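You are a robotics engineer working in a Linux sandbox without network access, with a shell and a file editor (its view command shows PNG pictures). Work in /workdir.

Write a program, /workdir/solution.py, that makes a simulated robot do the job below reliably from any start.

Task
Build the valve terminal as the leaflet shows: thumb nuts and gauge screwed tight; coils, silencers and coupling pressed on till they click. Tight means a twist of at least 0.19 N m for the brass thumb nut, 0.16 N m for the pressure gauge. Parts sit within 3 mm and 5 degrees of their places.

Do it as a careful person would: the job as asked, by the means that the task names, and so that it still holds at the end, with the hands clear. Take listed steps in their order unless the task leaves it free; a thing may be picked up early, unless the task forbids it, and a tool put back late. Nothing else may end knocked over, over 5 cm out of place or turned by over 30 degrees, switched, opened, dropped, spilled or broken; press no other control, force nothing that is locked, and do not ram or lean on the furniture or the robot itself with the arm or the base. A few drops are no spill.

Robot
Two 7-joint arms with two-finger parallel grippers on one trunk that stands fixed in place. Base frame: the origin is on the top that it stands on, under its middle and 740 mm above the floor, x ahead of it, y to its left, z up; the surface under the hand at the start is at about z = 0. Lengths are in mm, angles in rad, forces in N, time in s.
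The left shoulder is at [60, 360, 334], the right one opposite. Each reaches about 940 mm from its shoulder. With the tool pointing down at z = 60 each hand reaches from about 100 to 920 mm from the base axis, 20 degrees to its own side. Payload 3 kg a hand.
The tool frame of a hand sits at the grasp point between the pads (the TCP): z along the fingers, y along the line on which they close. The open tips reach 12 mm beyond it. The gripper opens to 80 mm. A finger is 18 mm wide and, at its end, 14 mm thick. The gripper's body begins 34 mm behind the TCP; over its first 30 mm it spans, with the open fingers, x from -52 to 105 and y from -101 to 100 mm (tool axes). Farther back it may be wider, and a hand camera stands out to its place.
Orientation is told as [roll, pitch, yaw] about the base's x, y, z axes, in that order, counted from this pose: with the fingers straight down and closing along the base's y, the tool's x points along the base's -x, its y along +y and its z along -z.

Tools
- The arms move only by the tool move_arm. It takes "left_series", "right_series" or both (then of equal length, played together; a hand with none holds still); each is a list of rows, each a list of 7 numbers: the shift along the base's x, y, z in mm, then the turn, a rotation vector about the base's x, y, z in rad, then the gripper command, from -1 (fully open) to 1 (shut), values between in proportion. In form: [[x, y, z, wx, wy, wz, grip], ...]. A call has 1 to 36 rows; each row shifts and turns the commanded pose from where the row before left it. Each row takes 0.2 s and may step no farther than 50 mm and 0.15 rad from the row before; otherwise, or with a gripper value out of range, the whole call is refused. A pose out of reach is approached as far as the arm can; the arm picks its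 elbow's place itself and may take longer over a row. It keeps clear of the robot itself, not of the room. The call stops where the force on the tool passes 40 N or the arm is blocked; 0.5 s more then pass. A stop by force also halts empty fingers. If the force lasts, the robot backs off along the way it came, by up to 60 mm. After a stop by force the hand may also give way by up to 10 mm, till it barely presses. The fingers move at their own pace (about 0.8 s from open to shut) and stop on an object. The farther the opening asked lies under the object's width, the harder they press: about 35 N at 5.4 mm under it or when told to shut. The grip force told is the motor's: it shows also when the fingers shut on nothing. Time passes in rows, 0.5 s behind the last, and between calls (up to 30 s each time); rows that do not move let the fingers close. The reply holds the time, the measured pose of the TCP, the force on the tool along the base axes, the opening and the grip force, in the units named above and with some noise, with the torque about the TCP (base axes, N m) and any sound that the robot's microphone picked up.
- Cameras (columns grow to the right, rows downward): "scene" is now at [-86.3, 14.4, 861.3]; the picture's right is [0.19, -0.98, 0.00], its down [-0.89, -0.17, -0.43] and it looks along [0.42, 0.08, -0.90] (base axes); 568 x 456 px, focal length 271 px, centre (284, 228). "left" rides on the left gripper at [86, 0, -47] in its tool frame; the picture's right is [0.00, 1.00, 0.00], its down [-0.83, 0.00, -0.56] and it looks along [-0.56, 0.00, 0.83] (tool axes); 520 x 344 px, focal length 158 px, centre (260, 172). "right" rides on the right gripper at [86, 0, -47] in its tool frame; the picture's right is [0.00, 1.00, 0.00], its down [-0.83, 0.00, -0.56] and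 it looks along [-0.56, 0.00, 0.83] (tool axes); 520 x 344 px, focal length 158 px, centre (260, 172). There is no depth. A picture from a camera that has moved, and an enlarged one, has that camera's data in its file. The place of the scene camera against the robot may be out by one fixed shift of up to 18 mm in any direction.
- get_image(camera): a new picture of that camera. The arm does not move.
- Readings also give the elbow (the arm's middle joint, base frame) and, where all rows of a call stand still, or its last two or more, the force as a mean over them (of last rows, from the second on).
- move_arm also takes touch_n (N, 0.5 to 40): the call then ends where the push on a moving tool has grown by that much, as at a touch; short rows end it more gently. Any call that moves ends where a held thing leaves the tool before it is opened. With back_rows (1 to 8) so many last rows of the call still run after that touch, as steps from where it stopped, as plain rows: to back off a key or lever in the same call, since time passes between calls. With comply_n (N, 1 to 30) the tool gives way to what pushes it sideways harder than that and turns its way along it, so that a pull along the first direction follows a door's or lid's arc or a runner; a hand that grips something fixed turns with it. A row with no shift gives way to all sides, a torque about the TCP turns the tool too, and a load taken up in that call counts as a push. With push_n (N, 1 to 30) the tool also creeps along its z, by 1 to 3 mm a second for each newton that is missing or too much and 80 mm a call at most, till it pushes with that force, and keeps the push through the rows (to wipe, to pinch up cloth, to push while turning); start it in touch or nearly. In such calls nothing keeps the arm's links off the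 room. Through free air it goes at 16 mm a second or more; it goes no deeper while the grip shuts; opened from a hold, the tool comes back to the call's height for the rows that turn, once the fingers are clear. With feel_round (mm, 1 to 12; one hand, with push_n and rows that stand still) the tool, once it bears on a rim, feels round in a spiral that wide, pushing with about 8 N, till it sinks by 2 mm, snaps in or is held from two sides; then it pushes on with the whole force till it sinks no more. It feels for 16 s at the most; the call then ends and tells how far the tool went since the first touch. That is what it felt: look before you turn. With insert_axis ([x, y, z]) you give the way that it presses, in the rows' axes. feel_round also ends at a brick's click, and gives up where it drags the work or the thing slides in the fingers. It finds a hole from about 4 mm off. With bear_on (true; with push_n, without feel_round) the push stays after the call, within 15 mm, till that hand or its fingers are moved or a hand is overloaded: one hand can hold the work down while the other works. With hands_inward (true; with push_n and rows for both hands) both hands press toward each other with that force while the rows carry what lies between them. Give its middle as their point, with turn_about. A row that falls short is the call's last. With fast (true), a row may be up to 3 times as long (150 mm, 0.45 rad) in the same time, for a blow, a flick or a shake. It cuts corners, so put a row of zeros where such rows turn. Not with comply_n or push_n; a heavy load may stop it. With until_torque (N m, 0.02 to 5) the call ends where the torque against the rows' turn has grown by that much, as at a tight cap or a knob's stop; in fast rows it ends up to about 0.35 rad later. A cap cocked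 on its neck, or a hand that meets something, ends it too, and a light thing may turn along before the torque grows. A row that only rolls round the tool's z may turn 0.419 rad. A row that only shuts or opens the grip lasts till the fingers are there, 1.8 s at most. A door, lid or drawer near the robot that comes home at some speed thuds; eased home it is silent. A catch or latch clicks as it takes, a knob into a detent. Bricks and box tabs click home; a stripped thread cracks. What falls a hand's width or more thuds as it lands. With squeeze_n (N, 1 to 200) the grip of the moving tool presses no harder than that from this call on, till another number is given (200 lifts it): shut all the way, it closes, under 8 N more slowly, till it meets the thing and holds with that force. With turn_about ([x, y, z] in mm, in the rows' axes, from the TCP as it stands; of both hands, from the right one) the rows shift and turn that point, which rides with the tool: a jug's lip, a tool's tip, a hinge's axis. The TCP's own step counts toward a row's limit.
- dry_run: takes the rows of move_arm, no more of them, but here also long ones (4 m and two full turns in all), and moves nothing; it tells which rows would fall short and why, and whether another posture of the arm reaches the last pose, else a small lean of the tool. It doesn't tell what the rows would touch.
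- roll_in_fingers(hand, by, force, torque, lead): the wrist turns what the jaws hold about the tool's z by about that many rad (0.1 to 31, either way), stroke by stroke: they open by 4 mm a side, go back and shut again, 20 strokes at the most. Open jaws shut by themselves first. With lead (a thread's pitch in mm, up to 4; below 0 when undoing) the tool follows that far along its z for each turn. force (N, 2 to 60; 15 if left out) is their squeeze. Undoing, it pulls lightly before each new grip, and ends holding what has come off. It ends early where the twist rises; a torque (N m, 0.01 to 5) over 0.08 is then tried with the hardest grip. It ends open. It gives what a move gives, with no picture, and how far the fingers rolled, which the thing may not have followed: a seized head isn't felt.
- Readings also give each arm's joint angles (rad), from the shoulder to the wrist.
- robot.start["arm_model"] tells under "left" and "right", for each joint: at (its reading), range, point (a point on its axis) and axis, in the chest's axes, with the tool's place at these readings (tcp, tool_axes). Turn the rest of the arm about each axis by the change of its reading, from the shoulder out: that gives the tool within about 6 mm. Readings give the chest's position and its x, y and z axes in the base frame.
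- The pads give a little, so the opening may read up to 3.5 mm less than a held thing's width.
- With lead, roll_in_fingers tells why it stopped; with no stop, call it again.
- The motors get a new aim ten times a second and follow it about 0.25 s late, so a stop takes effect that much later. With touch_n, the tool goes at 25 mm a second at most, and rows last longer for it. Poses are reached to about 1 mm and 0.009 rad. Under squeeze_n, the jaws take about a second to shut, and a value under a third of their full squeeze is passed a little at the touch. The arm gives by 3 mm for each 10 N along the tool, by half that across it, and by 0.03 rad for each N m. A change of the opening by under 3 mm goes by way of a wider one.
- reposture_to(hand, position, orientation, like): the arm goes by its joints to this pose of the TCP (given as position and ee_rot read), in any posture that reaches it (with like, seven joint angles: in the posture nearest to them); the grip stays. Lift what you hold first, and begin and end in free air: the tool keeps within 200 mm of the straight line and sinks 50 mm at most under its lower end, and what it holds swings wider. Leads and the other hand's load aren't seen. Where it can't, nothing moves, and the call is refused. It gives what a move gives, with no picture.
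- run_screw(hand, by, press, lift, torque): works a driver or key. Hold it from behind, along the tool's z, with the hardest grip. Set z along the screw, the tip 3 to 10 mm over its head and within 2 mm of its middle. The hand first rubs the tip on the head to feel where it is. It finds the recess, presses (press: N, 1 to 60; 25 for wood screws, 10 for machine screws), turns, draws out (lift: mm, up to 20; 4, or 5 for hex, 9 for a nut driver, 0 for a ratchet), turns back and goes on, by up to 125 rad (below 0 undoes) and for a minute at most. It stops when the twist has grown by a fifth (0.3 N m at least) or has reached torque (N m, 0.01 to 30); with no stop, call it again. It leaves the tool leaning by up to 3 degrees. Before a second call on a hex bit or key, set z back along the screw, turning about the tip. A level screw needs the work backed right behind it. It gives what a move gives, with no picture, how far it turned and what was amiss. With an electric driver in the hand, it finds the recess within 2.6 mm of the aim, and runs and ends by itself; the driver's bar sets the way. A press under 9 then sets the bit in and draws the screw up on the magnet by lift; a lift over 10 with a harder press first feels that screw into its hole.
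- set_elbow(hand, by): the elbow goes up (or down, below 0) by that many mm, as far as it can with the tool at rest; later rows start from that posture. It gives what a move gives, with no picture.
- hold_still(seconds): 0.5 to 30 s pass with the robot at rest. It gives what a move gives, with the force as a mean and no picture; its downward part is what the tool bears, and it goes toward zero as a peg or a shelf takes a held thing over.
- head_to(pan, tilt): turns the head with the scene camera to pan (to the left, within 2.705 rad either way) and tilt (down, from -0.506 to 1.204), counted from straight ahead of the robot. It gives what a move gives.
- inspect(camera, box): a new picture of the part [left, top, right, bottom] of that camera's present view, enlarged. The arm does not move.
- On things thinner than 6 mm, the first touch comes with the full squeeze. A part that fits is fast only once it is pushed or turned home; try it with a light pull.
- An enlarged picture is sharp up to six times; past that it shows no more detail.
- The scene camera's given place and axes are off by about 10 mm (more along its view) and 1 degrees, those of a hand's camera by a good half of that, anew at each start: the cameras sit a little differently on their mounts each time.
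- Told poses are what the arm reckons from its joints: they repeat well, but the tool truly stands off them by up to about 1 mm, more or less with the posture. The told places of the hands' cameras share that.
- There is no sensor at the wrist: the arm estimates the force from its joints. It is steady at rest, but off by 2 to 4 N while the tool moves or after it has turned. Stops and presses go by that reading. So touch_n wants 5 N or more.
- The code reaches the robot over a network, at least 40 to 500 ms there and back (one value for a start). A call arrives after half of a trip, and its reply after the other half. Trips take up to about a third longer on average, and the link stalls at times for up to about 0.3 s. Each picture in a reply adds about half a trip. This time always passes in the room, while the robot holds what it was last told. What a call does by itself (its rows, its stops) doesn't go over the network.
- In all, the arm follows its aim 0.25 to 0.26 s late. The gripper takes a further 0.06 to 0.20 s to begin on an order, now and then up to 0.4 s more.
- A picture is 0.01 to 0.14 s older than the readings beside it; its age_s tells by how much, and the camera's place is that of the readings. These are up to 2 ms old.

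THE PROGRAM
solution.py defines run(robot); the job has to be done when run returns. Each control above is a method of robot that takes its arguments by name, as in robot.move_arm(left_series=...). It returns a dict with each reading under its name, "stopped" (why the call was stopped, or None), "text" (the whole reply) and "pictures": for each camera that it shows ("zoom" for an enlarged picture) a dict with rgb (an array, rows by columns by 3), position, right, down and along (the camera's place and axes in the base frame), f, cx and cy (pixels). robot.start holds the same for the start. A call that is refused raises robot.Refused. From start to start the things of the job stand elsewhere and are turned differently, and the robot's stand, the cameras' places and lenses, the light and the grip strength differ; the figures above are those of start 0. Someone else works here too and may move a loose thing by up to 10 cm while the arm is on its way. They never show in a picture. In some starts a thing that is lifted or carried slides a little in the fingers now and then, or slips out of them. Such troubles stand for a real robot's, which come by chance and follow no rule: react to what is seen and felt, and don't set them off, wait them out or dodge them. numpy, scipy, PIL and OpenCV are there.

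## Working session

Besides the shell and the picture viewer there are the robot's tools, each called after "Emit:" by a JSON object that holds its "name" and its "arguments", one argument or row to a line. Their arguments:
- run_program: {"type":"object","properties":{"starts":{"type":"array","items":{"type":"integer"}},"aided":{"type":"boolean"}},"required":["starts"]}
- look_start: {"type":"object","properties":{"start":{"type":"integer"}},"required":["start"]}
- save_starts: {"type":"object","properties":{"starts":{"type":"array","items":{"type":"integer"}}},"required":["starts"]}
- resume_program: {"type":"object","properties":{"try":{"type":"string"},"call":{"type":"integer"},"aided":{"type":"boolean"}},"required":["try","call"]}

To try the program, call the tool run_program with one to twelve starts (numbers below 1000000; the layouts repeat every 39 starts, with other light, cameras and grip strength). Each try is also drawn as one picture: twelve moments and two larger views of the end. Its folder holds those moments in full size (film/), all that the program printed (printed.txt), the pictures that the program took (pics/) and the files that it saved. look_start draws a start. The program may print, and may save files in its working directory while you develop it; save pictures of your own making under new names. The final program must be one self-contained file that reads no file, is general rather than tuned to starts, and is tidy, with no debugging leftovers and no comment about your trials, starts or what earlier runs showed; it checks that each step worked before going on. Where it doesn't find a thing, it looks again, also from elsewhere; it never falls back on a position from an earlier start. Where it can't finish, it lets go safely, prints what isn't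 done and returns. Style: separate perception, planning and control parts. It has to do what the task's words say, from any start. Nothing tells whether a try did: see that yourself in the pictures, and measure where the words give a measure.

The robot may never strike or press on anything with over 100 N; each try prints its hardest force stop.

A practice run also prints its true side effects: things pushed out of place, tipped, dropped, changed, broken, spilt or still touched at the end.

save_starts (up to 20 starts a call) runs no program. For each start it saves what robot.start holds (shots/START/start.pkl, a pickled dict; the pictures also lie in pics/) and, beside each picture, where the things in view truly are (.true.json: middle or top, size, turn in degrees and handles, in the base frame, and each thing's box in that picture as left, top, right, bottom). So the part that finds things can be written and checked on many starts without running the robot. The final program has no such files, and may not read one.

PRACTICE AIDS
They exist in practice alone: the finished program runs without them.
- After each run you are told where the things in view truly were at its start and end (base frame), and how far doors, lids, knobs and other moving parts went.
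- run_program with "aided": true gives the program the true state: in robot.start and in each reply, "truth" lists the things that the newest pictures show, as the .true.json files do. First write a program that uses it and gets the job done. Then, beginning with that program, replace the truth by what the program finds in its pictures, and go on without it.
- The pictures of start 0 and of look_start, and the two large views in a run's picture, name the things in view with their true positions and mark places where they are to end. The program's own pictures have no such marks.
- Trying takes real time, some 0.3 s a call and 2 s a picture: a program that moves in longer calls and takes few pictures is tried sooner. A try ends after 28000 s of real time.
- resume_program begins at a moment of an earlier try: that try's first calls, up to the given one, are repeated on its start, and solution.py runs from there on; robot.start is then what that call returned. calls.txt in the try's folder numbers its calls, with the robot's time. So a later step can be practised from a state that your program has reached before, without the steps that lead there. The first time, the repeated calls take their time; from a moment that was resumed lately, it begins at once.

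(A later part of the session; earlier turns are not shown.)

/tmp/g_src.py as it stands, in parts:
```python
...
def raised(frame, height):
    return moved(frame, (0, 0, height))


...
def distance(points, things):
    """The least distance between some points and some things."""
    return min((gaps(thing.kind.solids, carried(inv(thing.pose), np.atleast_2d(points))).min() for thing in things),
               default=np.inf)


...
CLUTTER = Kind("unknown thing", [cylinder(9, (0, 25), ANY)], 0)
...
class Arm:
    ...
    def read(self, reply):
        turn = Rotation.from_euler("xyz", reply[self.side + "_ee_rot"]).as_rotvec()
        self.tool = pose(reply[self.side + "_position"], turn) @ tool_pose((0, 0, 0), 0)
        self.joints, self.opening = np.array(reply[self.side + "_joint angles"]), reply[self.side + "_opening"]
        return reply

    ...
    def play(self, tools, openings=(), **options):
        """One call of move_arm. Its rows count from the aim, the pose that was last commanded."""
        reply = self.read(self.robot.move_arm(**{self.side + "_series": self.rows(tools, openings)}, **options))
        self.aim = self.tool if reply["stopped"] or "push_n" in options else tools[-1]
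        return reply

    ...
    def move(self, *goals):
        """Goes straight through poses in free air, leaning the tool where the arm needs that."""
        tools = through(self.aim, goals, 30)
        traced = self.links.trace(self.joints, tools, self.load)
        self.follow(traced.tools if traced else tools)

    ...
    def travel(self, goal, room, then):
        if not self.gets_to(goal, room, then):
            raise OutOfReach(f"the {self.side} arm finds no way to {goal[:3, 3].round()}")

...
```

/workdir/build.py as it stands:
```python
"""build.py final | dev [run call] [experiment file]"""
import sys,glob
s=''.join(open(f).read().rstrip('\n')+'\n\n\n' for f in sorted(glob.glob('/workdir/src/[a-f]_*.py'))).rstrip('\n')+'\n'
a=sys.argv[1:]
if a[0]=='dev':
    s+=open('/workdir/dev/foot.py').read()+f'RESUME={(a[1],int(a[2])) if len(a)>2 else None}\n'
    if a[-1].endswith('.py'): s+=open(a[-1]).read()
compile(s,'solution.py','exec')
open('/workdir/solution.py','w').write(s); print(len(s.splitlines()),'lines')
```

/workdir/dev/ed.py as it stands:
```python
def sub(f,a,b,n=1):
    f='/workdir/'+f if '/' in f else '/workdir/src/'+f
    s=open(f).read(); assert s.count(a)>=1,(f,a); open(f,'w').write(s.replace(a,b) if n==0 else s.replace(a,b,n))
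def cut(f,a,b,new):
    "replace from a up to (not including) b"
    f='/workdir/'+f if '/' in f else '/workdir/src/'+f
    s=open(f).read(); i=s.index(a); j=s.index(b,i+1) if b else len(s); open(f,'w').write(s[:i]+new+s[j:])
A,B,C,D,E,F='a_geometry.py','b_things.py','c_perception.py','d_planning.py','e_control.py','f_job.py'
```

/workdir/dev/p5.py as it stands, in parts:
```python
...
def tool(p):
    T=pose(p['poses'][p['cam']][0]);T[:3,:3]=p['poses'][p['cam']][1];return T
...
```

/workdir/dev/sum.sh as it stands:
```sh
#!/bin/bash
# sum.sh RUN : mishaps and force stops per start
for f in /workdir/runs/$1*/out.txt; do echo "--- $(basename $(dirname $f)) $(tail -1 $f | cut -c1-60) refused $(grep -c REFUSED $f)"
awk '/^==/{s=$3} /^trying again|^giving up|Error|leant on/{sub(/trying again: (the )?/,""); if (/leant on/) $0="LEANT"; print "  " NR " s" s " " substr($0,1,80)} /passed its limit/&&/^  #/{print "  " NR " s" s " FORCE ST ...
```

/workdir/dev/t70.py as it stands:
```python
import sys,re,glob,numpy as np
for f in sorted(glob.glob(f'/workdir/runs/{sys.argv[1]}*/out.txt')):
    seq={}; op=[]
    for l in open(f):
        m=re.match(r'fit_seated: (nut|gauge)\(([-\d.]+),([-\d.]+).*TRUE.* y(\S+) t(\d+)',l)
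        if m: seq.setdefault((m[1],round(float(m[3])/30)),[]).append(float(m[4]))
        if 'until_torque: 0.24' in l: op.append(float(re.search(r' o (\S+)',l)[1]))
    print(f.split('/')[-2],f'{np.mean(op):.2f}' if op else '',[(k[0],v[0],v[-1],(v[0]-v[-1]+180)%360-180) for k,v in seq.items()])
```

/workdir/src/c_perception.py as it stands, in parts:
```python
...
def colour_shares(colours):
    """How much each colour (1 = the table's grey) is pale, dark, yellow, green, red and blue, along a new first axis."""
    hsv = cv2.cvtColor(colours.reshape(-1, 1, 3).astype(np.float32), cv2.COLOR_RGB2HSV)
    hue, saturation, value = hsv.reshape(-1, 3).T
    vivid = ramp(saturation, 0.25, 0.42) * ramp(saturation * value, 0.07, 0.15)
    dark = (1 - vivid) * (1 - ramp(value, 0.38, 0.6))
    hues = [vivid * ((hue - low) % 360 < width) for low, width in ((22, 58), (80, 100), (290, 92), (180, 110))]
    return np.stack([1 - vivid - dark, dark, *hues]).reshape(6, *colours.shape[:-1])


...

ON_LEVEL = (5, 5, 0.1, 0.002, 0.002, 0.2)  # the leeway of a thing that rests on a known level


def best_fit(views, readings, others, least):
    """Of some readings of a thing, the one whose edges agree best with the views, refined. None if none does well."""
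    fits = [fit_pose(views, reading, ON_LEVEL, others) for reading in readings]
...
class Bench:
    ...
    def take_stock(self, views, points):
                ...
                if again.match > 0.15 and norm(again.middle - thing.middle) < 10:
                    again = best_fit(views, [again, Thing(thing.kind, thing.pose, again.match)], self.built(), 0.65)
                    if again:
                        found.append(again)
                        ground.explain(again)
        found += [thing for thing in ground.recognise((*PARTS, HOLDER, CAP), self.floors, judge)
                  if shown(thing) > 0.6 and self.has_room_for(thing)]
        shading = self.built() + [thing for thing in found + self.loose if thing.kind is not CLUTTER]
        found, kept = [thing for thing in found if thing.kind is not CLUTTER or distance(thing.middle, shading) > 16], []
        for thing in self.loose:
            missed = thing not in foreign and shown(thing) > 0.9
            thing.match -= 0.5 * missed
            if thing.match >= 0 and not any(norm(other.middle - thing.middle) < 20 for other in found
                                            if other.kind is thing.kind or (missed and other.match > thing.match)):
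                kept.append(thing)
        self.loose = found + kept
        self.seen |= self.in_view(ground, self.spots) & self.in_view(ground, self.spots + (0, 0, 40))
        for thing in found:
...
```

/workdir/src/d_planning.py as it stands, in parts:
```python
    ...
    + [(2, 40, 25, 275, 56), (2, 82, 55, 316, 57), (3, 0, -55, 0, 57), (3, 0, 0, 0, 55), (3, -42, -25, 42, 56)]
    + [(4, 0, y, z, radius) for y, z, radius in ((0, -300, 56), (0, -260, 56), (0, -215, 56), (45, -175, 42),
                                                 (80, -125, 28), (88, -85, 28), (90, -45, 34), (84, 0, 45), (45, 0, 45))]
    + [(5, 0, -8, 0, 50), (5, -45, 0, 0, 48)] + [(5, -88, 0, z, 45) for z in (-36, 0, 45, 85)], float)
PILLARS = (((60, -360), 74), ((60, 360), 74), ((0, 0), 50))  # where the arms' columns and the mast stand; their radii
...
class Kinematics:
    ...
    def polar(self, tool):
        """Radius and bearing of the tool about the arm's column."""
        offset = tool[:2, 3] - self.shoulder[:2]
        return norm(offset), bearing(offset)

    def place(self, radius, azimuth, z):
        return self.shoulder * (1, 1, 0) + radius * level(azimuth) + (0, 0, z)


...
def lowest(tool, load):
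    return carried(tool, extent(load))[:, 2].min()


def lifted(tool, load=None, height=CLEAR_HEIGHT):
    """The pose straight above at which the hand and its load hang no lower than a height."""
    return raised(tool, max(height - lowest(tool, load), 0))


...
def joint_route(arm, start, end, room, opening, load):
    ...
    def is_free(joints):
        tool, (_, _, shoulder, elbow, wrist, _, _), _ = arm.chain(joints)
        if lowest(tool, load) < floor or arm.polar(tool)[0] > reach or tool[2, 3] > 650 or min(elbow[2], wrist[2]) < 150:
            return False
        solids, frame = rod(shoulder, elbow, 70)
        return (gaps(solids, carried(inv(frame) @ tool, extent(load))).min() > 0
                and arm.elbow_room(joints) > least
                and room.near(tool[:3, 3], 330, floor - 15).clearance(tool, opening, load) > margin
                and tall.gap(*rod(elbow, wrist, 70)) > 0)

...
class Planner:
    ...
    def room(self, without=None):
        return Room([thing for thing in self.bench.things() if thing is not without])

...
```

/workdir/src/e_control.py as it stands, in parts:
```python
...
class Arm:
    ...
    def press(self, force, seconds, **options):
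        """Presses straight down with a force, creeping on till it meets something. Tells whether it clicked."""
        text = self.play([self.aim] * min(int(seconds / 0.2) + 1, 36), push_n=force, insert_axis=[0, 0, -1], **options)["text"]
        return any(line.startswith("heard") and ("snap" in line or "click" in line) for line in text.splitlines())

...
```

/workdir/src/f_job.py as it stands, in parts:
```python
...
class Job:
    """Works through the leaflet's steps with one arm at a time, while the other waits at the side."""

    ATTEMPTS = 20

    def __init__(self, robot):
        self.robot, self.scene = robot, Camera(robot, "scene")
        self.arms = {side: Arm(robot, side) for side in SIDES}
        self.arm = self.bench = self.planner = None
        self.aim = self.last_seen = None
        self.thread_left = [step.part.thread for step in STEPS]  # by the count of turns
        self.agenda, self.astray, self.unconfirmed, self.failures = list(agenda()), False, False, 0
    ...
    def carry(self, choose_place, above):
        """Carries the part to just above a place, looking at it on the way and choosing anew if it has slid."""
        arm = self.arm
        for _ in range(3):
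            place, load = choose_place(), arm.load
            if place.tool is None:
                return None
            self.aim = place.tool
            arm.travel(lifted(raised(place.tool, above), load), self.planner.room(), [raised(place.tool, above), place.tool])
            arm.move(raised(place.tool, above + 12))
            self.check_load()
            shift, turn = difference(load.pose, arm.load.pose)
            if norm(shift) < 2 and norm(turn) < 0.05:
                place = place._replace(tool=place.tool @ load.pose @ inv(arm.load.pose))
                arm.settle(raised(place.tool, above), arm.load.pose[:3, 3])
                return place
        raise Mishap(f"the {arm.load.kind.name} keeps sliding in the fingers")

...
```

```bash
cd /workdir/dev && cat > /tmp/e.py <<'E'
from ed import *
sub(C,'''"""How much each colour (1 = the table's grey) is pale, dark, yellow, green, red and blue, along a new first axis."""''','''"""How far each colour (1 = the table's grey) is pale, dark, yellow, green, red and blue, on a new first axis."""''')
sub(C,'''        found, kept = [thing for thing in found if thing.kind is not CLUTTER or distance(thing.middle, shading) > 16], []
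''','''        found = [thing for thing in found if thing.kind is not CLUTTER or distance(thing.middle, shading) > 16]
        kept = []
''')
sub(C,'''\n\n\n\nON_LEVEL''','''\n\n\nON_LEVEL''')
sub(D,'''    + [(4, 0, y, z, radius) for y, z, radius in ((0, -300, 56), (0, -260, 56), (0, -215, 56), (45, -175, 42),
                                                 (80, -125, 28), (88, -85, 28), (90, -45, 34), (84, 0, 45), (45, 0, 45))]
''','''    + [(4, 0, *ball) for ball in ((0, -300, 56), (0, -260, 56), (0, -215, 56), (45, -175, 42), (80, -125, 28),
                                  (88, -85, 28), (90, -45, 34), (84, 0, 45), (45, 0, 45))]
''')
sub(D,'''        if lowest(tool, load) < floor or arm.polar(tool)[0] > reach or tool[2, 3] > 650 or min(elbow[2], wrist[2]) < 150:
''','''        if (lowest(tool, load) < floor or arm.polar(tool)[0] > reach or tool[2, 3] > 650
                or min(elbow[2], wrist[2]) < 150):
''')
sub(E,'''        text = self.play([self.aim] * min(int(seconds / 0.2) + 1, 36), push_n=force, insert_axis=[0, 0, -1], **options)["text"]
''','''        standing = [self.aim] * min(int(seconds / 0.2) + 1, 36)
        text = self.play(standing, push_n=force, insert_axis=[0, 0, -1], **options)["text"]
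''')
sub(F,'''            self.aim = place.tool
            arm.travel(lifted(raised(place.tool, above), load), self.planner.room(), [raised(place.tool, above), place.tool])
            arm.move(raised(place.tool, above + 12))
''','''            self.aim, hover = place.tool, raised(place.tool, above)
            arm.travel(lifted(hover, load), self.planner.room(), then=[hover, place.tool])
            arm.move(raised(hover, 12))
''')
sub(F,'ATTEMPTS = 20','ATTEMPTS = 30')
E
PYTHONPATH=. python /tmp/e.py; cd ..; awk 'length>120{print FILENAME":"FNR": "$0}' src/*.py; python build.py dev
```

```text
src/d_planning.py:18:                                                  (80, -125, 28), (88, -85, 28), (90, -45, 34), (84, 0, 45), (45, 0, 45))]
src/d_planning.py:347:         if lowest(tool, load) < floor or arm.polar(tool)[0] > reach or tool[2, 3] > 650 or min(elbow[2], wrist[2]) < 150:
src/e_control.py:139:         text = self.play([self.aim] * min(int(seconds / 0.2) + 1, 36), push_n=force, insert_axis=[0, 0, -1], **options)["text"]
src/f_job.py:213:             arm.travel(lifted(raised(place.tool, above), load), self.planner.room(), [raised(place.tool, above), place.tool])
2336 lines
Traceback (most recent call last):
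  File "/tmp/e.py", line 7, in <module>
    sub(C,'''\n\n\n\nON_LEVEL''','''\n\n\nON_LEVEL''')
    ~~~^^^^^^^^^^^^^^^^^^^^^^^^^^^^^^^^^^^^^^^^^^^^^^^
  File "/workdir/dev/ed.py", line 3, in sub
    s=open(f).read(); assert s.count(a)>=1,(f,a); open(f,'w').write(s.replace(a,b) if n==0 else s.replace(a,b,n))
                             ^^^^^^^^^^^^^
AssertionError: ('/workdir/src/c_perception.py', '\n\n\n\nON_LEVEL')
```

Emit:
{"name": "run_program", "arguments": {
  "starts": [49,43,44,46,47,48,50,54,58,88,90,92],
  "aided": true
}}

```text
start 49: the program ran to its end; ended at 1631 s after 859 calls; force stops 0; side effects: none; picture: runs/037_start49/film.png
truly, at the start (base frame, mm): seal plate middle [285.0, -103.0, 12.0], turned -88.0 degrees; solenoid valve middle [89.0, -128.0, 26.0], turned -142.0 degrees; seal plate middle [281.0, -50.0, 12.0], turned -103.0 degrees; solenoid valve middle [206.0, 0.0, 26.0], turned -29.0 degrees; seal plate middle [286.0, 19.0, 12.0], turned -97.0 degrees; blanking block middle [386.0, -111.0, 14.0], turned -117.0 degrees; seal plate middle [280.0, 66.0, 12.0], turned -90.0 degrees; solenoid valve middle [408.0, 0.0, 26.0], turned -59.0 degrees; brass thumb nut middle [446.0, -530.0, 8.0], turned 131.0 degrees; brass thumb nut middle [525.0, -571.0, 8.0], turned -48.0 degrees; valve coil middle [441.0, -281.0, 14.0], turned -113.0 degrees; valve coil middle [433.0, -334.0, 14.0], turned -17.0 degrees; valve coil middle [175.0, 61.0, 14.0], turned 73.0 degrees; silencer middle [492.0, -513.0, 23.0], turned -66.0 degrees; silencer middle [183.0, -275.0, 23.0], turned -123.0 degrees; hose coupling middle [476.0, -616.0, 17.0], turned 85.0 degrees
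truly, at the end (base frame, mm): solenoid valve middle [355.0, -234.0, 57.0], turned -90.0 degrees; solenoid valve middle [355.0, -366.0, 57.0], turned -90.0 degrees; seal plate middle [355.0, -366.0, 30.0], turned 90.0 degrees; blanking block middle [355.0, -322.0, 46.0], turned -90.0 degrees; solenoid valve middle [355.0, -278.0, 57.0], turned -90.0 degrees; clamp bar middle [340.0, -300.0, 64.0], turned 90.0 degrees; brass thumb nut middle [339.0, -408.0, 75.0], turned -76.0 degrees; brass thumb nut middle [339.0, -192.0, 75.0], turned -68.0 degrees; valve coil middle [369.0, -234.0, 74.0], turned -54.0 degrees; valve coil middle [369.0, -366.0, 74.0], turned -39.0 degrees; valve coil middle [369.0, -278.0, 74.0], turned 164.0 degrees; pressure gauge middle [287.0, -330.0, 38.0], turned 146.0 degrees; silencer middle [287.0, -210.0, 39.0], turned 88.0 degrees; silencer middle [287.0, -390.0, 39.0], turned -51.0 degrees; hose coupling middle [287.0, -270.0, 33.0], turned 115.0 degrees

start 43: the program ran to its end; ended at 1280 s after 884 calls; force stops 1, the hardest at 40 N; side effects: none; picture: runs/037_start43/film.png
truly, at the start (base frame, mm): seal plate middle [235.0, 102.0, 12.0], turned -91.0 degrees; solenoid valve middle [497.0, 207.0, 26.0], turned 179.0 degrees; seal plate middle [229.0, 146.0, 12.0], turned -93.0 degrees; solenoid valve middle [337.0, 269.0, 26.0], turned -52.0 degrees; seal plate middle [225.0, 215.0, 12.0], turned -88.0 degrees; blanking block middle [318.0, 135.0, 14.0], turned -87.0 degrees; seal plate middle [230.0, 266.0, 12.0], turned -90.0 degrees; solenoid valve middle [390.0, 86.0, 26.0], turned -175.0 degrees; clamp bar middle [404.0, -295.0, 4.0], turned -94.0 degrees; brass thumb nut middle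 [42.0, -241.0, 8.0], turned -73.0 degrees; brass thumb nut middle [382.0, -120.0, 8.0], turned -122.0 degrees; valve coil middle [369.0, 3.0, 14.0], turned -121.0 degrees; valve coil middle [114.0, 62.0, 14.0], turned -169.0 degrees; valve coil middle [454.0, -200.0, 14.0], turned -163.0 degrees; pressure gauge middle [331.0, -299.0, 17.0], turned -59.0 degrees; silencer middle [192.0, 19.0, 23.0], turned 121.0 degrees
truly, at the end (base frame, mm): solenoid valve middle [305.0, -78.0, 57.0], turned -90.0 degrees; seal plate middle [305.0, -122.0, 30.0], turned 90.0 degrees; solenoid valve middle [305.0, -166.0, 57.0], turned -90.0 degrees; blanking block middle [305.0, -122.0, 46.0], turned -90.0 degrees; seal plate middle [305.0, -166.0, 30.0], turned -90.0 degrees; solenoid valve middle [305.0, -34.0, 57.0], turned -90.0 degrees; clamp bar middle [289.0, -99.0, 64.0], turned 90.0 degrees; brass thumb nut middle [289.0, -208.0, 75.0], turned -72.0 degrees; brass thumb nut middle [289.0, 8.0, 75.0], turned 76.0 degrees; valve coil middle [319.0, -78.0, 74.0], turned -8.0 degrees; valve coil middle [319.0, -166.0, 74.0], turned -64.0 degrees; valve coil middle [319.0, -34.0, 74.0], turned -135.0 degrees; pressure gauge middle [237.0, -130.0, 38.0], turned 9.0 degrees; silencer middle [237.0, -10.0, 39.0], turned 113.0 degrees; silencer middle [237.0, -190.0, 39.0], turned -32.0 degrees; hose coupling middle [236.0, -70.0, 34.0], turned -70.0 degrees

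start 44: the program ran to its end; ended at 1363 s after 750 calls; force stops 1, the hardest at 40 N; side effects: none; picture: runs/037_start44/film.png
truly, at the start (base frame, mm): seal plate middle [230.0, 192.0, 12.0], turned -86.0 degrees; solenoid valve middle [412.0, -33.0, 26.0], turned -150.0 degrees; seal plate middle [232.0, 245.0, 12.0], turned -97.0 degrees; solenoid valve middle [495.0, 338.0, 26.0], turned 80.0 degrees; seal plate middle [230.0, 322.0, 12.0], turned -90.0 degrees; blanking block middle [229.0, 431.0, 14.0], turned 121.0 degrees; seal plate middle [230.0, 366.0, 12.0], turned -90.0 degrees; solenoid valve middle [403.0, 381.0, 26.0], turned -136.0 degrees; clamp bar middle [447.0, -240.0, 4.0], turned 91.0 degrees; brass thumb nut middle [432.0, 36.0, 8.0], turned -1.0 degrees; brass thumb nut middle [175.0, -377.0, 8.0], turned -77.0 degrees; valve coil middle [300.0, 239.0, 14.0], turned 28.0 degrees; valve coil middle [129.0, 199.0, 14.0], turned -79.0 degrees; valve coil middle [412.0, 183.0, 14.0], turned -20.0 degrees; pressure gauge middle [315.0, -318.0, 17.0], turned 89.0 degrees; silencer middle [301.0, -207.0, 23.0], turned -103.0 degrees
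truly, at the end (base frame, mm): solenoid valve middle [305.0, 66.0, 57.0], turned -90.0 degrees; solenoid valve middle [305.0, 22.0, 57.0], turned -90.0 degrees; blanking block middle [305.0, -22.0, 46.0], turned -90.0 degrees; solenoid valve middle [305.0, -66.0, 57.0], turned -90.0 degrees; clamp bar middle [289.0, 0.0, 64.0], turned -90.0 degrees; brass thumb nut middle [289.0, 108.0, 75.0], turned -14.0 degrees; brass thumb nut middle [289.0, -108.0, 75.0], turned -4.0 degrees; valve coil middle [319.0, 22.0, 74.0], turned 14.0 degrees; valve coil middle [319.0, -66.0, 74.0], turned -168.0 degrees; valve coil middle [319.0, 66.0, 74.0], turned -66.0 degrees; pressure gauge middle [237.0, -30.0, 38.0], turned 141.0 degrees; silencer middle [237.0, 90.0, 39.0], turned 167.0 degrees; silencer middle [237.0, -90.0, 39.0], turned 34.0 degrees; hose coupling middle [237.0, 30.0, 33.0], turned 64.0 degrees

start 46: the program ran to its end; ended at 1195 s after 738 calls; force stops 2, the hardest at 40 N; side effects: none; picture: runs/037_start46/film.png
truly, at the start (base frame, mm): seal plate middle [278.0, 205.0, 12.0], turned -81.0 degrees; solenoid valve middle [103.0, 39.0, 26.0], turned -34.0 degrees; seal plate middle [287.0, 266.0, 12.0], turned -87.0 degrees; solenoid valve middle [445.0, 22.0, 26.0], turned -77.0 degrees; seal plate middle [280.0, 310.0, 12.0], turned -90.0 degrees; blanking block middle [86.0, 168.0, 14.0], turned -167.0 degrees; seal plate middle [278.0, 359.0, 12.0], turned -88.0 degrees; solenoid valve middle [427.0, 417.0, 26.0], turned -43.0 degrees; clamp bar middle [316.0, -411.0, 4.0], turned 85.0 degrees; brass thumb nut middle [435.0, -168.0, 8.0], turned 163.0 degrees; brass thumb nut middle [437.0, -114.0, 8.0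], turned 138.0 degrees; valve coil middle [343.0, 419.0, 14.0], turned -136.0 degrees; valve coil middle [160.0, -25.0, 14.0], turned 85.0 degrees; valve coil middle [530.0, 240.0, 14.0], turned -167.0 degrees; pressure gauge middle [424.0, -246.0, 17.0], turned -81.0 degrees; silencer middle [506.0, -16.0, 23.0], turned -103.0 degrees
truly, at the end (base frame, mm): solenoid valve middle [355.0, -66.0, 57.0], turned -90.0 degrees; solenoid valve middle [355.0, 22.0, 57.0], turned -90.0 degrees; blanking block middle [355.0, -22.0, 46.0], turned 90.0 degrees; seal plate middle [355.0, -66.0, 30.0], turned -90.0 degrees; solenoid valve middle [355.0, 66.0, 57.0], turned -90.0 degrees; clamp bar middle [339.0, 0.0, 64.0], turned 90.0 degrees; brass thumb nut middle [339.0, -108.0, 75.0], turned -119.0 degrees; brass thumb nut middle [339.0, 108.0, 75.0], turned -8.0 degrees; valve coil middle [369.0, -66.0, 74.0], turned 164.0 degrees; valve coil middle [369.0, 22.0, 74.0], turned 100.0 degrees; valve coil middle [369.0, 66.0, 74.0], turned -152.0 degrees; pressure gauge middle [287.0, -30.0, 38.0], turned -44.0 degrees; silencer middle [287.0, 90.0, 39.0], turned -97.0 degrees; silencer middle [287.0, -90.0, 39.0], turned -145.0 degrees; hose coupling middle [287.0, 30.0, 33.0], turned 153.0 degrees

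start 47: the program ran to its end; ended at 1399 s after 804 calls; force stops 1, the hardest at 40 N; side effects: none; picture: runs/037_start47/film.png
truly, at the start (base frame, mm): seal plate middle [280.0, 98.0, 12.0], turned -90.0 degrees; solenoid valve middle [423.0, 330.0, 26.0], turned 132.0 degrees; seal plate middle [274.0, 159.0, 12.0], turned -92.0 degrees; solenoid valve middle [421.0, -80.0, 26.0], turned 52.0 degrees; seal plate middle [280.0, 208.0, 12.0], turned -94.0 degrees; blanking block middle [392.0, 256.0, 14.0], turned -79.0 degrees; seal plate middle [280.0, 266.0, 12.0], turned -90.0 degrees; solenoid valve middle [226.0, -60.0, 26.0], turned -18.0 degrees; clamp bar middle [471.0, -275.0, 4.0], turned -88.0 degrees; brass thumb nut middle [412.0, -172.0, 8.0], turned -70.0 degrees; brass thumb nut middle [215.0, -361.0, 8.0], turned 36.0 degrees; valve coil middle [491.0, 198.0, 14.0], turned -96.0 degrees; valve coil middle [226.0, 9.0, 14.0], turned -19.0 degrees; valve coil middle [443.0, 71.0, 14.0], turned -126.0 degrees; pressure gauge middle [383.0, -499.0, 17.0], turned 37.0 degrees; silencer middle [143.0, -92.0, 23.0], turned 35.0 degrees
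truly, at the end (base frame, mm): solenoid valve middle [355.0, -34.0, 57.0], turned -90.0 degrees; solenoid valve middle [355.0, -78.0, 57.0], turned -90.0 degrees; seal plate middle [355.0, -122.0, 30.0], turned 90.0 degrees; blanking block middle [355.0, -122.0, 46.0], turned -90.0 degrees; seal plate middle [355.0, -166.0, 30.0], turned -90.0 degrees; solenoid valve middle [355.0, -166.0, 57.0], turned -90.0 degrees; clamp bar middle [339.0, -101.0, 64.0], turned 90.0 degrees; brass thumb nut middle [339.0, 8.0, 75.0], turned 142.0 degrees; brass thumb nut middle [339.0, -208.0, 75.0], turned 161.0 degrees; valve coil middle [369.0, -34.0, 74.0], turned -66.0 degrees; valve coil middle [369.0, -166.0, 74.0], turned 13.0 degrees; valve coil middle [369.0, -78.0, 74.0], turned -155.0 degrees; pressure gauge middle [287.0, -130.0, 38.0], turned 89.0 degrees; silencer middle [287.0, -10.0, 39.0], turned 88.0 degrees; silencer middle [287.0, -190.0, 39.0], turned 30.0 degrees

start 48: the program ran to its end; ended at 1224 s after 708 calls; force stops 2, the hardest at 40 N; side effects: none; picture: runs/037_start48/film.png
truly, at the start (base frame, mm): seal plate middle [284.0, 250.0, 12.0], turned -97.0 degrees; solenoid valve middle [182.0, 68.0, 26.0], turned 161.0 degrees; seal plate middle [280.0, 310.0, 12.0], turned -75.0 degrees; solenoid valve middle [449.0, 412.0, 26.0], turned 95.0 degrees; seal plate middle [280.0, 360.0, 12.0], turned -90.0 degrees; blanking block middle [204.0, 302.0, 14.0], turned 36.0 degrees; seal plate middle [280.0, 416.0, 12.0], turned -90.0 degrees; solenoid valve middle [194.0, 186.0, 26.0], turned -99.0 degrees; clamp bar middle [390.0, -258.0, 4.0], turned -72.0 degrees; brass thumb nut middle [455.0, 226.0,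 8.0], turned 42.0 degrees; brass thumb nut middle [169.0, -271.0, 8.0], turned -135.0 degrees; valve coil middle [384.0, 463.0, 14.0], turned -128.0 degrees; valve coil middle [239.0, 495.0, 14.0], turned 61.0 degrees; valve coil middle [424.0, 348.0, 14.0], turned -82.0 degrees; pressure gauge middle [123.0, -67.0, 17.0], turned -15.0 degrees; silencer middle [422.0, -87.0, 9.0], turned 91.0 degrees
truly, at the end (base frame, mm): seal plate middle [355.0, 116.0, 30.0], turned 90.0 degrees; solenoid valve middle [355.0, 116.0, 57.0], turned -90.0 degrees; seal plate middle [355.0, -16.0, 30.0], turned -90.0 degrees; solenoid valve middle [355.0, -16.0, 57.0], turned -90.0 degrees; seal plate middle [355.0, 72.0, 30.0], turned -91.0 degrees; blanking block middle [355.0, 28.0, 46.0], turned 90.0 degrees; seal plate middle [355.0, 28.0, 30.0], turned -90.0 degrees; solenoid valve middle [355.0, 72.0, 57.0], turned -90.0 degrees; clamp bar middle [339.0, 50.0, 64.0], turned -90.0 degrees; brass thumb nut middle [339.0, 158.0, 75.0], turned -34.0 degrees; brass thumb nut middle [339.0, -58.0, 75.0], turned -129.0 degrees; valve coil middle [369.0, 72.0, 74.0], turned 172.0 degrees; valve coil middle [369.0, -16.0, 74.0], turned 136.0 degrees; valve coil middle [369.0, 116.0, 74.0], turned -82.0 degrees; pressure gauge middle [287.0, 20.0, 38.0], turned 37.0 degrees; silencer middle [287.0, -40.0, 39.0], turned -108.0 degrees

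start 50: the program ran to its end; ended at 1136 s after 683 calls; force stops 0; side effects: none; picture: runs/037_start50/film.png
truly, at the start (base frame, mm): seal plate middle [272.0, 45.0, 12.0], turned -95.0 degrees; solenoid valve middle [167.0, 104.0, 26.0], turned 46.0 degrees; seal plate middle [276.0, 93.0, 12.0], turned -96.0 degrees; solenoid valve middle [471.0, 121.0, 26.0], turned 16.0 degrees; seal plate middle [283.0, 168.0, 12.0], turned -97.0 degrees; blanking block middle [357.0, 61.0, 14.0], turned 83.0 degrees; seal plate middle [275.0, 219.0, 12.0], turned -83.0 degrees; solenoid valve middle [233.0, -48.0, 26.0], turned 1.0 degrees; clamp bar middle [464.0, -211.0, 4.0], turned 59.0 degrees; brass thumb nut middle [243.0, -260.0, 8.0], turned -54.0 degrees; valve coil middle [459.0, -35.0, 14.0], turned 172.0 degrees; valve coil middle [354.0, 271.0, 14.0], turned -36.0 degrees; valve coil middle [420.0, 194.0, 14.0], turned 126.0 degrees; pressure gauge middle [442.0, -382.0, 17.0], turned -176.0 degrees; silencer middle [488.0, -354.0, 23.0], turned -78.0 degrees; valve leaflet middle [654.0, -141.0, 133.0], turned -88.0 degrees
truly, at the end (base frame, mm): solenoid valve middle [355.0, -216.0, 57.0], turned -90.0 degrees; solenoid valve middle [355.0, -84.0, 57.0], turned -90.0 degrees; blanking block middle [355.0, -172.0, 46.0], turned 90.0 degrees; solenoid valve middle [355.0, -128.0, 57.0], turned -90.0 degrees; clamp bar middle [339.0, -150.0, 64.0], turned -90.0 degrees; brass thumb nut middle [339.0, -258.0, 75.0], turned -46.0 degrees; brass thumb nut middle [339.0, -42.0, 75.0], turned 142.0 degrees; valve coil middle [369.0, -84.0, 74.0], turned -162.0 degrees; valve coil middle [369.0, -216.0, 74.0], turned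 9.0 degrees; valve coil middle [369.0, -128.0, 74.0], turned 89.0 degrees; pressure gauge middle [287.0, -180.0, 38.0], turned -18.0 degrees; silencer middle [287.0, -240.0, 39.0], turned 79.0 degrees

start 54: the program ran to its end; ended at 2175 s after 1147 calls; force stops 0; side effects: none; picture: runs/037_start54/film.png
truly, at the start (base frame, mm): seal plate middle [179.0, 42.0, 12.0], turned -104.0 degrees; solenoid valve middle [293.0, 41.0, 26.0], turned -79.0 degrees; seal plate middle [178.0, 102.0, 12.0], turned -81.0 degrees; solenoid valve middle [378.0, -99.0, 26.0], turned -18.0 degrees; seal plate middle [188.0, 171.0, 12.0], turned -88.0 degrees; blanking block middle [37.0, 189.0, 14.0], turned 38.0 degrees; seal plate middle [180.0, 216.0, 12.0], turned -90.0 degrees; solenoid valve middle [368.0, 299.0, 26.0], turned -71.0 degrees; clamp bar middle [450.0, -387.0, 4.0], turned 172.0 degrees; brass thumb nut middle [141.0, -135.0, 8.0], turned -156.0 degrees; brass thumb nut middle [233.0, -330.0, 8.0], turned 135.0 degrees; valve coil middle [357.0, -10.0, 14.0], turned 85.0 degrees; valve coil middle [370.0, -197.0, 14.0], turned 89.0 degrees; valve coil middle [332.0, 107.0, 14.0], turned -97.0 degrees; pressure gauge middle [220.0, -556.0, 17.0], turned 120.0 degrees; silencer middle [278.0, -450.0, 23.0], turned -143.0 degrees
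truly, at the end (base frame, mm): solenoid valve middle [255.0, -84.0, 57.0], turned -90.0 degrees; solenoid valve middle [255.0, -216.0, 57.0], turned -90.0 degrees; blanking block middle [255.0, -172.0, 46.0], turned 90.0 degrees; solenoid valve middle [255.0, -128.0, 57.0], turned -90.0 degrees; clamp bar middle [239.0, -150.0, 64.0], turned -90.0 degrees; brass thumb nut middle [239.0, -42.0, 75.0], turned 45.0 degrees; brass thumb nut middle [239.0, -258.0, 75.0], turned 174.0 degrees; valve coil middle [269.0, -128.0, 74.0], turned 32.0 degrees; valve coil middle [269.0, -216.0, 74.0], turned -75.0 degrees; valve coil middle [269.0, -84.0, 74.0], turned -157.0 degrees; pressure gauge middle [187.0, -180.0, 38.0], turned 23.0 degrees; silencer middle [278.0, -450.0, 23.0], turned -143.0 degrees; silencer middle [187.0, -60.0, 39.0], turned -141.0 degrees; hose coupling middle [187.0, -120.0, 33.0], turned -114.0 degrees; valve leaflet middle [523.0, -89.0, 133.0], turned -93.0 degrees
^^^^^^^^^^^^^^^^^
  File "solution.py", line 1782, in hop
    reply = self.read(self.robot.reposture_to(hand=self.side, position=tool[:3, 3].tolist(),
                      ~~~~~~~~~~~~~~~~~~~~~~~^^^^^^^^^^^^^^^^^^^^^^^^^^^^^^^^^^^^^^^^^^^^^^^
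                                              orientation=angles.tolist(), like=end.tolist()))
                                              ^^^^^^^^^^^^^^^^^^^^^^^^^^^^^^^^^^^^^^^^^^^^^^^
  File "solution.py", line 2260, in g
    if s.t > s.limit: raise SystemError('dev limit')
                      ^^^^^^^^^^^^^^^^^^^^^^^^^^^^^^
SystemError: dev limit

start 58: the program ran to its end; ended at 1522 s after 839 calls; force stops 0; side effects: none; picture: runs/037_start58/film.png
truly, at the start (base frame, mm): seal plate middle [280.0, -202.0, 12.0], turned -90.0 degrees; solenoid valve middle [52.0, -151.0, 26.0], turned 153.0 degrees; seal plate middle [283.0, -150.0, 12.0], turned -91.0 degrees; solenoid valve middle [428.0, -198.0, 26.0], turned 25.0 degrees; seal plate middle [282.0, -80.0, 12.0], turned -89.0 degrees; blanking block middle [545.0, -64.0, 14.0], turned 109.0 degrees; seal plate middle [280.0, -34.0, 12.0], turned -90.0 degrees; solenoid valve middle [476.0, -310.0, 26.0], turned 96.0 degrees; clamp bar middle [475.0, -529.0, 4.0], turned -109.0 degrees; brass thumb nut middle [219.0, -424.0, 8.0], turned 130.0 degrees; brass thumb nut middle [384.0, -681.0, 8.0], turned -127.0 degrees; valve coil middle [443.0, -50.0, 14.0], turned 56.0 degrees; valve coil middle [418.0, -311.0, 14.0], turned -95.0 degrees; valve coil middle [453.0, -378.0, 14.0], turned 93.0 degrees; pressure gauge middle [204.0, -572.0, 17.0], turned -62.0 degrees; silencer middle [251.0, -316.0, 23.0], turned 163.0 degrees
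truly, at the end (base frame, mm): solenoid valve middle [355.0, -378.0, 57.0], turned -90.0 degrees; solenoid valve middle [355.0, -334.0, 58.0], turned -90.0 degrees; blanking block middle [355.0, -422.0, 46.0], turned -90.0 degrees; solenoid valve middle [355.0, -466.0, 57.0], turned -90.0 degrees; clamp bar middle [339.0, -400.0, 64.0], turned -90.0 degrees; brass thumb nut middle [339.0, -292.0, 76.0], turned -147.0 degrees; brass thumb nut middle [339.0, -508.0, 75.0], turned 82.0 degrees; valve coil middle [369.0, -334.0, 74.0], turned 100.0 degrees; valve coil middle [369.0, -378.0, 74.0], turned -64.0 degrees; valve coil middle [369.0, -466.0, 73.0], turned -74.0 degrees; pressure gauge middle [287.0, -430.0, 38.0], turned 66.0 degrees; silencer middle [287.0, -310.0, 39.0], turned 156.0 degrees; silencer middle [287.0, -490.0, 39.0], turned 16.0 degrees; hose coupling middle [287.0, -370.0, 33.0], turned 132.0 degrees

start 88: the program ran to its end; ended at 1400 s after 863 calls; force stops 0; side effects: none; picture: runs/037_start88/film.png
truly, at the start (base frame, mm): seal plate middle [285.0, -103.0, 12.0], turned -88.0 degrees; solenoid valve middle [89.0, -128.0, 26.0], turned -142.0 degrees; seal plate middle [281.0, -50.0, 12.0], turned -103.0 degrees; solenoid valve middle [206.0, 0.0, 26.0], turned -29.0 degrees; seal plate middle [286.0, 19.0, 12.0], turned -97.0 degrees; blanking block middle [386.0, -111.0, 14.0], turned -117.0 degrees; seal plate middle [280.0, 66.0, 12.0], turned -90.0 degrees; solenoid valve middle [408.0, 0.0, 26.0], turned -59.0 degrees; brass thumb nut middle [446.0, -530.0, 8.0], turned 131.0 degrees; brass thumb nut middle [525.0, -571.0, 8.0], turned -48.0 degrees; valve coil middle [441.0, -281.0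, 14.0], turned -113.0 degrees; valve coil middle [433.0, -334.0, 14.0], turned -17.0 degrees; valve coil middle [175.0, 61.0, 14.0], turned 73.0 degrees; pressure gauge middle [226.0, -651.0, 17.0], turned -26.0 degrees; silencer middle [492.0, -513.0, 23.0], turned -66.0 degrees; silencer middle [183.0, -275.0, 23.0], turned -123.0 degrees
truly, at the end (base frame, mm): solenoid valve middle [355.0, -278.0, 58.0], turned -90.0 degrees; solenoid valve middle [355.0, -234.0, 58.0], turned -91.0 degrees; seal plate middle [355.0, -366.0, 30.0], turned 90.0 degrees; blanking block middle [355.0, -322.0, 46.0], turned -90.0 degrees; solenoid valve middle [355.0, -366.0, 57.0], turned -90.0 degrees; clamp bar middle [340.0, -300.0, 64.0], turned 90.0 degrees; brass thumb nut middle [339.0, -408.0, 75.0], turned -157.0 degrees; brass thumb nut middle [339.0, -192.0, 76.0], turned 70.0 degrees; valve coil middle [369.0, -234.0, 74.0], turned -53.0 degrees; valve coil middle [369.0, -366.0, 74.0], turned -33.0 degrees; valve coil middle [369.0, -278.0, 74.0], turned 80.0 degrees; pressure gauge middle [287.0, -330.0, 38.0], turned 146.0 degrees; silencer middle [287.0, -210.0, 39.0], turned 106.0 degrees; silencer middle [287.0, -390.0, 39.0], turned -48.0 degrees; hose coupling middle [287.0, -270.0, 33.0], turned 114.0 degrees

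start 90: the program ran to its end; ended at 1088 s after 684 calls; force stops 0; side effects: none; picture: runs/037_start90/film.png
truly, at the start (base frame, mm): seal plate middle [289.0, 4.0, 12.0], turned -90.0 degrees; solenoid valve middle [491.0, -54.0, 26.0], turned -25.0 degrees; seal plate middle [280.0, 54.0, 12.0], turned -90.0 degrees; solenoid valve middle [488.0, -244.0, 26.0], turned 170.0 degrees; seal plate middle [274.0, 119.0, 12.0], turned -90.0 degrees; blanking block middle [101.0, 192.0, 14.0], turned 93.0 degrees; seal plate middle [284.0, 168.0, 12.0], turned -85.0 degrees; solenoid valve middle [425.0, -184.0, 26.0], turned 151.0 degrees; clamp bar middle [412.0, -560.0, 4.0], turned -86.0 degrees; brass thumb nut middle [417.0, -381.0, 8.0], turned 26.0 degrees; valve coil middle [526.0, 17.0, 14.0], turned -42.0 degrees; valve coil middle [490.0, -151.0, 14.0], turned -163.0 degrees; valve coil middle [121.0, 5.0, 14.0], turned -91.0 degrees; pressure gauge middle [501.0, -470.0, 17.0], turned -31.0 degrees; silencer middle [238.0, -144.0, 23.0], turned -58.0 degrees; silencer middle [243.0, -203.0, 23.0], turned -1.0 degrees
truly, at the end (base frame, mm): solenoid valve middle [355.0, -178.0, 57.0], turned -90.0 degrees; solenoid valve middle [355.0, -266.0, 57.0], turned -90.0 degrees; seal plate middle [355.0, -222.0, 30.0], turned -90.0 degrees; blanking block middle [355.0, -222.0, 46.0], turned 90.0 degrees; seal plate middle [355.0, -266.0, 30.0], turned 90.0 degrees; solenoid valve middle [355.0, -134.0, 57.0], turned -90.0 degrees; clamp bar middle [339.0, -201.0, 64.0], turned 90.0 degrees; brass thumb nut middle [339.0, -308.0, 75.0], turned -60.0 degrees; brass thumb nut middle [339.0, -92.0, 75.0], turned -9.0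 degrees; valve coil middle [369.0, -134.0, 74.0], turned -13.0 degrees; valve coil middle [369.0, -178.0, 74.0], turned -118.0 degrees; valve coil middle [369.0, -266.0, 74.0], turned 44.0 degrees; pressure gauge middle [287.0, -230.0, 38.0], turned 141.0 degrees; silencer middle [287.0, -290.0, 39.0], turned -81.0 degrees; silencer middle [287.0, -110.0, 39.0], turned -23.0 degrees

start 92: the program ran to its end; ended at 1353 s after 795 calls; force stops 0; side effects: none; picture: runs/037_start92/film.png
truly, at the start (base frame, mm): seal plate middle [277.0, -199.0, 12.0], turned -86.0 degrees; solenoid valve middle [135.0, -106.0, 26.0], turned 73.0 degrees; seal plate middle [279.0, -141.0, 12.0], turned -90.0 degrees; solenoid valve middle [400.0, -21.0, 26.0], turned 59.0 degrees; seal plate middle [285.0, -89.0, 12.0], turned -83.0 degrees; blanking block middle [119.0, -182.0, 14.0], turned -175.0 degrees; seal plate middle [280.0, -34.0, 12.0], turned -90.0 degrees; solenoid valve middle [451.0, -198.0, 26.0], turned 136.0 degrees; clamp bar middle [505.0, -705.0, 4.0], turned -166.0 degrees; valve coil middle [456.0, -426.0, 14.0], turned 95.0 degrees; valve coil middle [372.0, -211.0, 14.0], turned 146.0 degrees; valve coil middle [211.0, -247.0, 14.0], turned -83.0 degrees; silencer middle [464.0, -277.0, 23.0], turned -146.0 degrees; hose coupling middle [440.0, -481.0, 17.0], turned 84.0 degrees; cylinder cap middle [430.0, 115.0, 7.0], turned -90.0 degrees; valve leaflet middle [662.0, -347.0, 133.0], turned -87.0 degrees
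truly, at the end (base frame, mm): solenoid valve middle [355.0, -466.0, 57.0], turned -90.0 degrees; solenoid valve middle [355.0, -334.0, 57.0], turned -90.0 degrees; blanking block middle [355.0, -422.0, 46.0], turned 91.0 degrees; solenoid valve middle [355.0, -378.0, 57.0], turned -89.0 degrees; clamp bar middle [339.0, -400.0, 64.0], turned -90.0 degrees; brass thumb nut middle [339.0, -292.0, 75.0], turned -27.0 degrees; brass thumb nut middle [339.0, -508.0, 75.0], turned 143.0 degrees; valve coil middle [369.0, -378.0, 74.0], turned 73.0 degrees; valve coil middle [369.0, -334.0, 74.0], turned -154.0 degrees; valve coil middle [369.0, -466.0, 74.0], turned -159.0 degrees; pressure gauge middle [287.0, -430.0, 38.0], turned -141.0 degrees; silencer middle [287.0, -310.0, 39.0], turned 11.0 degrees; silencer middle [287.0, -490.0, 39.0], turned 149.0 degrees; hose coupling middle [287.0, -370.0, 33.0], turned 129.0 degrees
```

```bash
cd /workdir/dev && python - <<'E'
s=open('/tmp/e.py').read()
i=s.index("sub(D,")
exec("from ed import *\n"+s[i:])
E
cd ..; awk 'length>120{print FILENAME":"FNR": "$0}' src/*.py; grep -n -B4 "^ON_LEVEL" src/c_perception.py; export OMP_NUM_THREADS=1 OPENBLAS_NUM_THREADS=1 && dev/sum.sh 037 && python dev/t70.py 037
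```

```text
401-                tries.append((agreeing, result))
402-    return best_first(tries)[0][1]
403-
404-
405:ON_LEVEL = (5, 5, 0.1, 0.002, 0.002, 0.2)  # the leeway of a thing that rests on a known level
--- 037_start43 END t1280 real 1751 cpu 170 refused 80
  195 s1 FORCE STOP
  509 s10 right arm fell short of [  44. -235.   41.]
  837 s15 left arm finds no way to [ 156. -272.  134.]
  863 s15 left arm finds no way to [ 157. -273.  134.]
  927 s15 right arm finds no way to [ 156. -265.  135.]
  940 s15 right arm fell short of [ 160. -271.   61.]
  954 s15 right arm was stopped: stopped in row 7 (right hand): the force on the tool chan
  1001 s15 left arm finds no way to [ 160. -271.  135.]
  1004 s15 left arm finds no way to [ 156. -266.  135.]
--- 037_start44 END t1363 real 1844 cpu 140 refused 0
  209 s2 FORCE STOP
  272 s3 seal plate stays 15.3 mm short of its seat
--- 037_start46 END t1195 real 1698 cpu 84 refused 1
  207 s3 FORCE STOP
  566 s11 twist on the thumb nut does not rise to 0.19 N m
  627 s11 FORCE STOP
  628 s11 left arm was stopped: stopped in row 2 (left hand): the force on the tool passed
--- 037_start47 END t1399 real 1817 cpu 151 refused 0
  154 s0 FORCE STOP
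--- 037_start48 END t1224 real 1663 cpu 111 refused 2
  117 s0 FORCE STOP
  197 s2 FORCE STOP
--- 037_start49 END t1630 real 2194 cpu 246 refused 3
  335 s4 left arm was stopped: stopped in row 8 (left hand): the held thing left the tool
  444 s7 left arm was stopped: stopped (left hand): the held thing left the tool; the com
  645 s11 right arm finds no way to [ 340. -409.  114.]
--- 037_start50 END t1136 real 1501 cpu 87 refused 0
  582 s11 valve coil does not lie as it was seen
--- 037_start54 END t2174 real 2901 cpu 440 refused 1
  293 s5 right arm was stopped: stopped in row 5 (right hand): the held thing left the to
  612 s11 left arm finds no way to [ 238. -258.  114.]
  651 s11 right arm finds no way to [ 238. -257.  114.]
  683 s11 left arm finds no way to [ 238. -258.  114.]
  1084 s16 right arm finds no way to [-233. -698.  325.]
  1428 s17     if s.t > s.limit: raise SystemError('dev limit')
  1430 s17 SystemError: dev limit
--- 037_start58 END t1522 real 1984 cpu 207 refused 5
  153 s0 right arm finds no way to [ 249. -316.  143.]
  914 s15 right arm finds no way to [ 286. -430.  114.]
--- 037_start88 END t1400 real 1866 cpu 180 refused 2
  546 s11 right arm finds no way to [ 338. -407.  114.]
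  747 s13 valve coil does not lie as it was seen
--- 037_start90 END t1088 real 1478 cpu 78 refused 0
--- 037_start92 END t1353 real 1784 cpu 195 refused 2
  482 s9 right arm fell short of [ 208. -447.   37.]
  564 s10 right arm finds no way to [ 184. -551.  138.]
  873 s15 right arm finds no way to [ 287. -429.  114.]
037_start43  [('nut', 142.0, 76.0, 66.0), ('nut', -86.0, -72.0, -14.0), ('gauge', 9.0, 9.0, 0.0)]
037_start44  [('nut', 36.0, -14.0, 50.0), ('nut', -17.0, -4.0, -13.0), ('gauge', 141.0, 141.0, 0.0)]
037_start46  [('nut', 71.0, -8.0, 79.0), ('nut', -129.0, -119.0, -10.0), ('gauge', -44.0, -44.0, 0.0)]
037_start47  [('nut', -117.0, 142.0, 101.0), ('nut', 151.0, 161.0, -10.0), ('gauge', 89.0, 89.0, 0.0)]
037_start48  [('nut', 64.0, -34.0, 98.0), ('nut', -143.0, -129.0, -14.0), ('gauge', 38.0, 37.0, 1.0)]
037_start49  [('nut', 34.0, -68.0, 102.0), ('nut', -81.0, -76.0, -5.0), ('gauge', 146.0, 146.0, 0.0)]
037_start50  [('nut', -122.0, 142.0, 96.0), ('nut', -52.0, -46.0, -6.0), ('gauge', -18.0, -18.0, 0.0)]
037_start54  [('nut', 130.0, 45.0, 85.0), ('nut', 157.0, 174.0, -17.0), ('gauge', 23.0, 23.0, 0.0)]
037_start58  [('nut', 137.0, -147.0, -76.0), ('nut', -146.0, 82.0, 132.0), ('gauge', 66.0, 66.0, 0.0)]
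037_start88  [('nut', 35.0, 69.0, -34.0), ('nut', -103.0, -157.0, 54.0), ('gauge', 146.0, 146.0, 0.0)]
037_start90  [('nut', 71.0, -9.0, 80.0), ('nut', -73.0, -60.0, -13.0), ('gauge', 141.0, 141.0, 0.0)]
037_start92  [('nut', 76.0, -28.0, 104.0), ('nut', 137.0, 143.0, -6.0), ('gauge', -142.0, -141.0, -1.0)]
```

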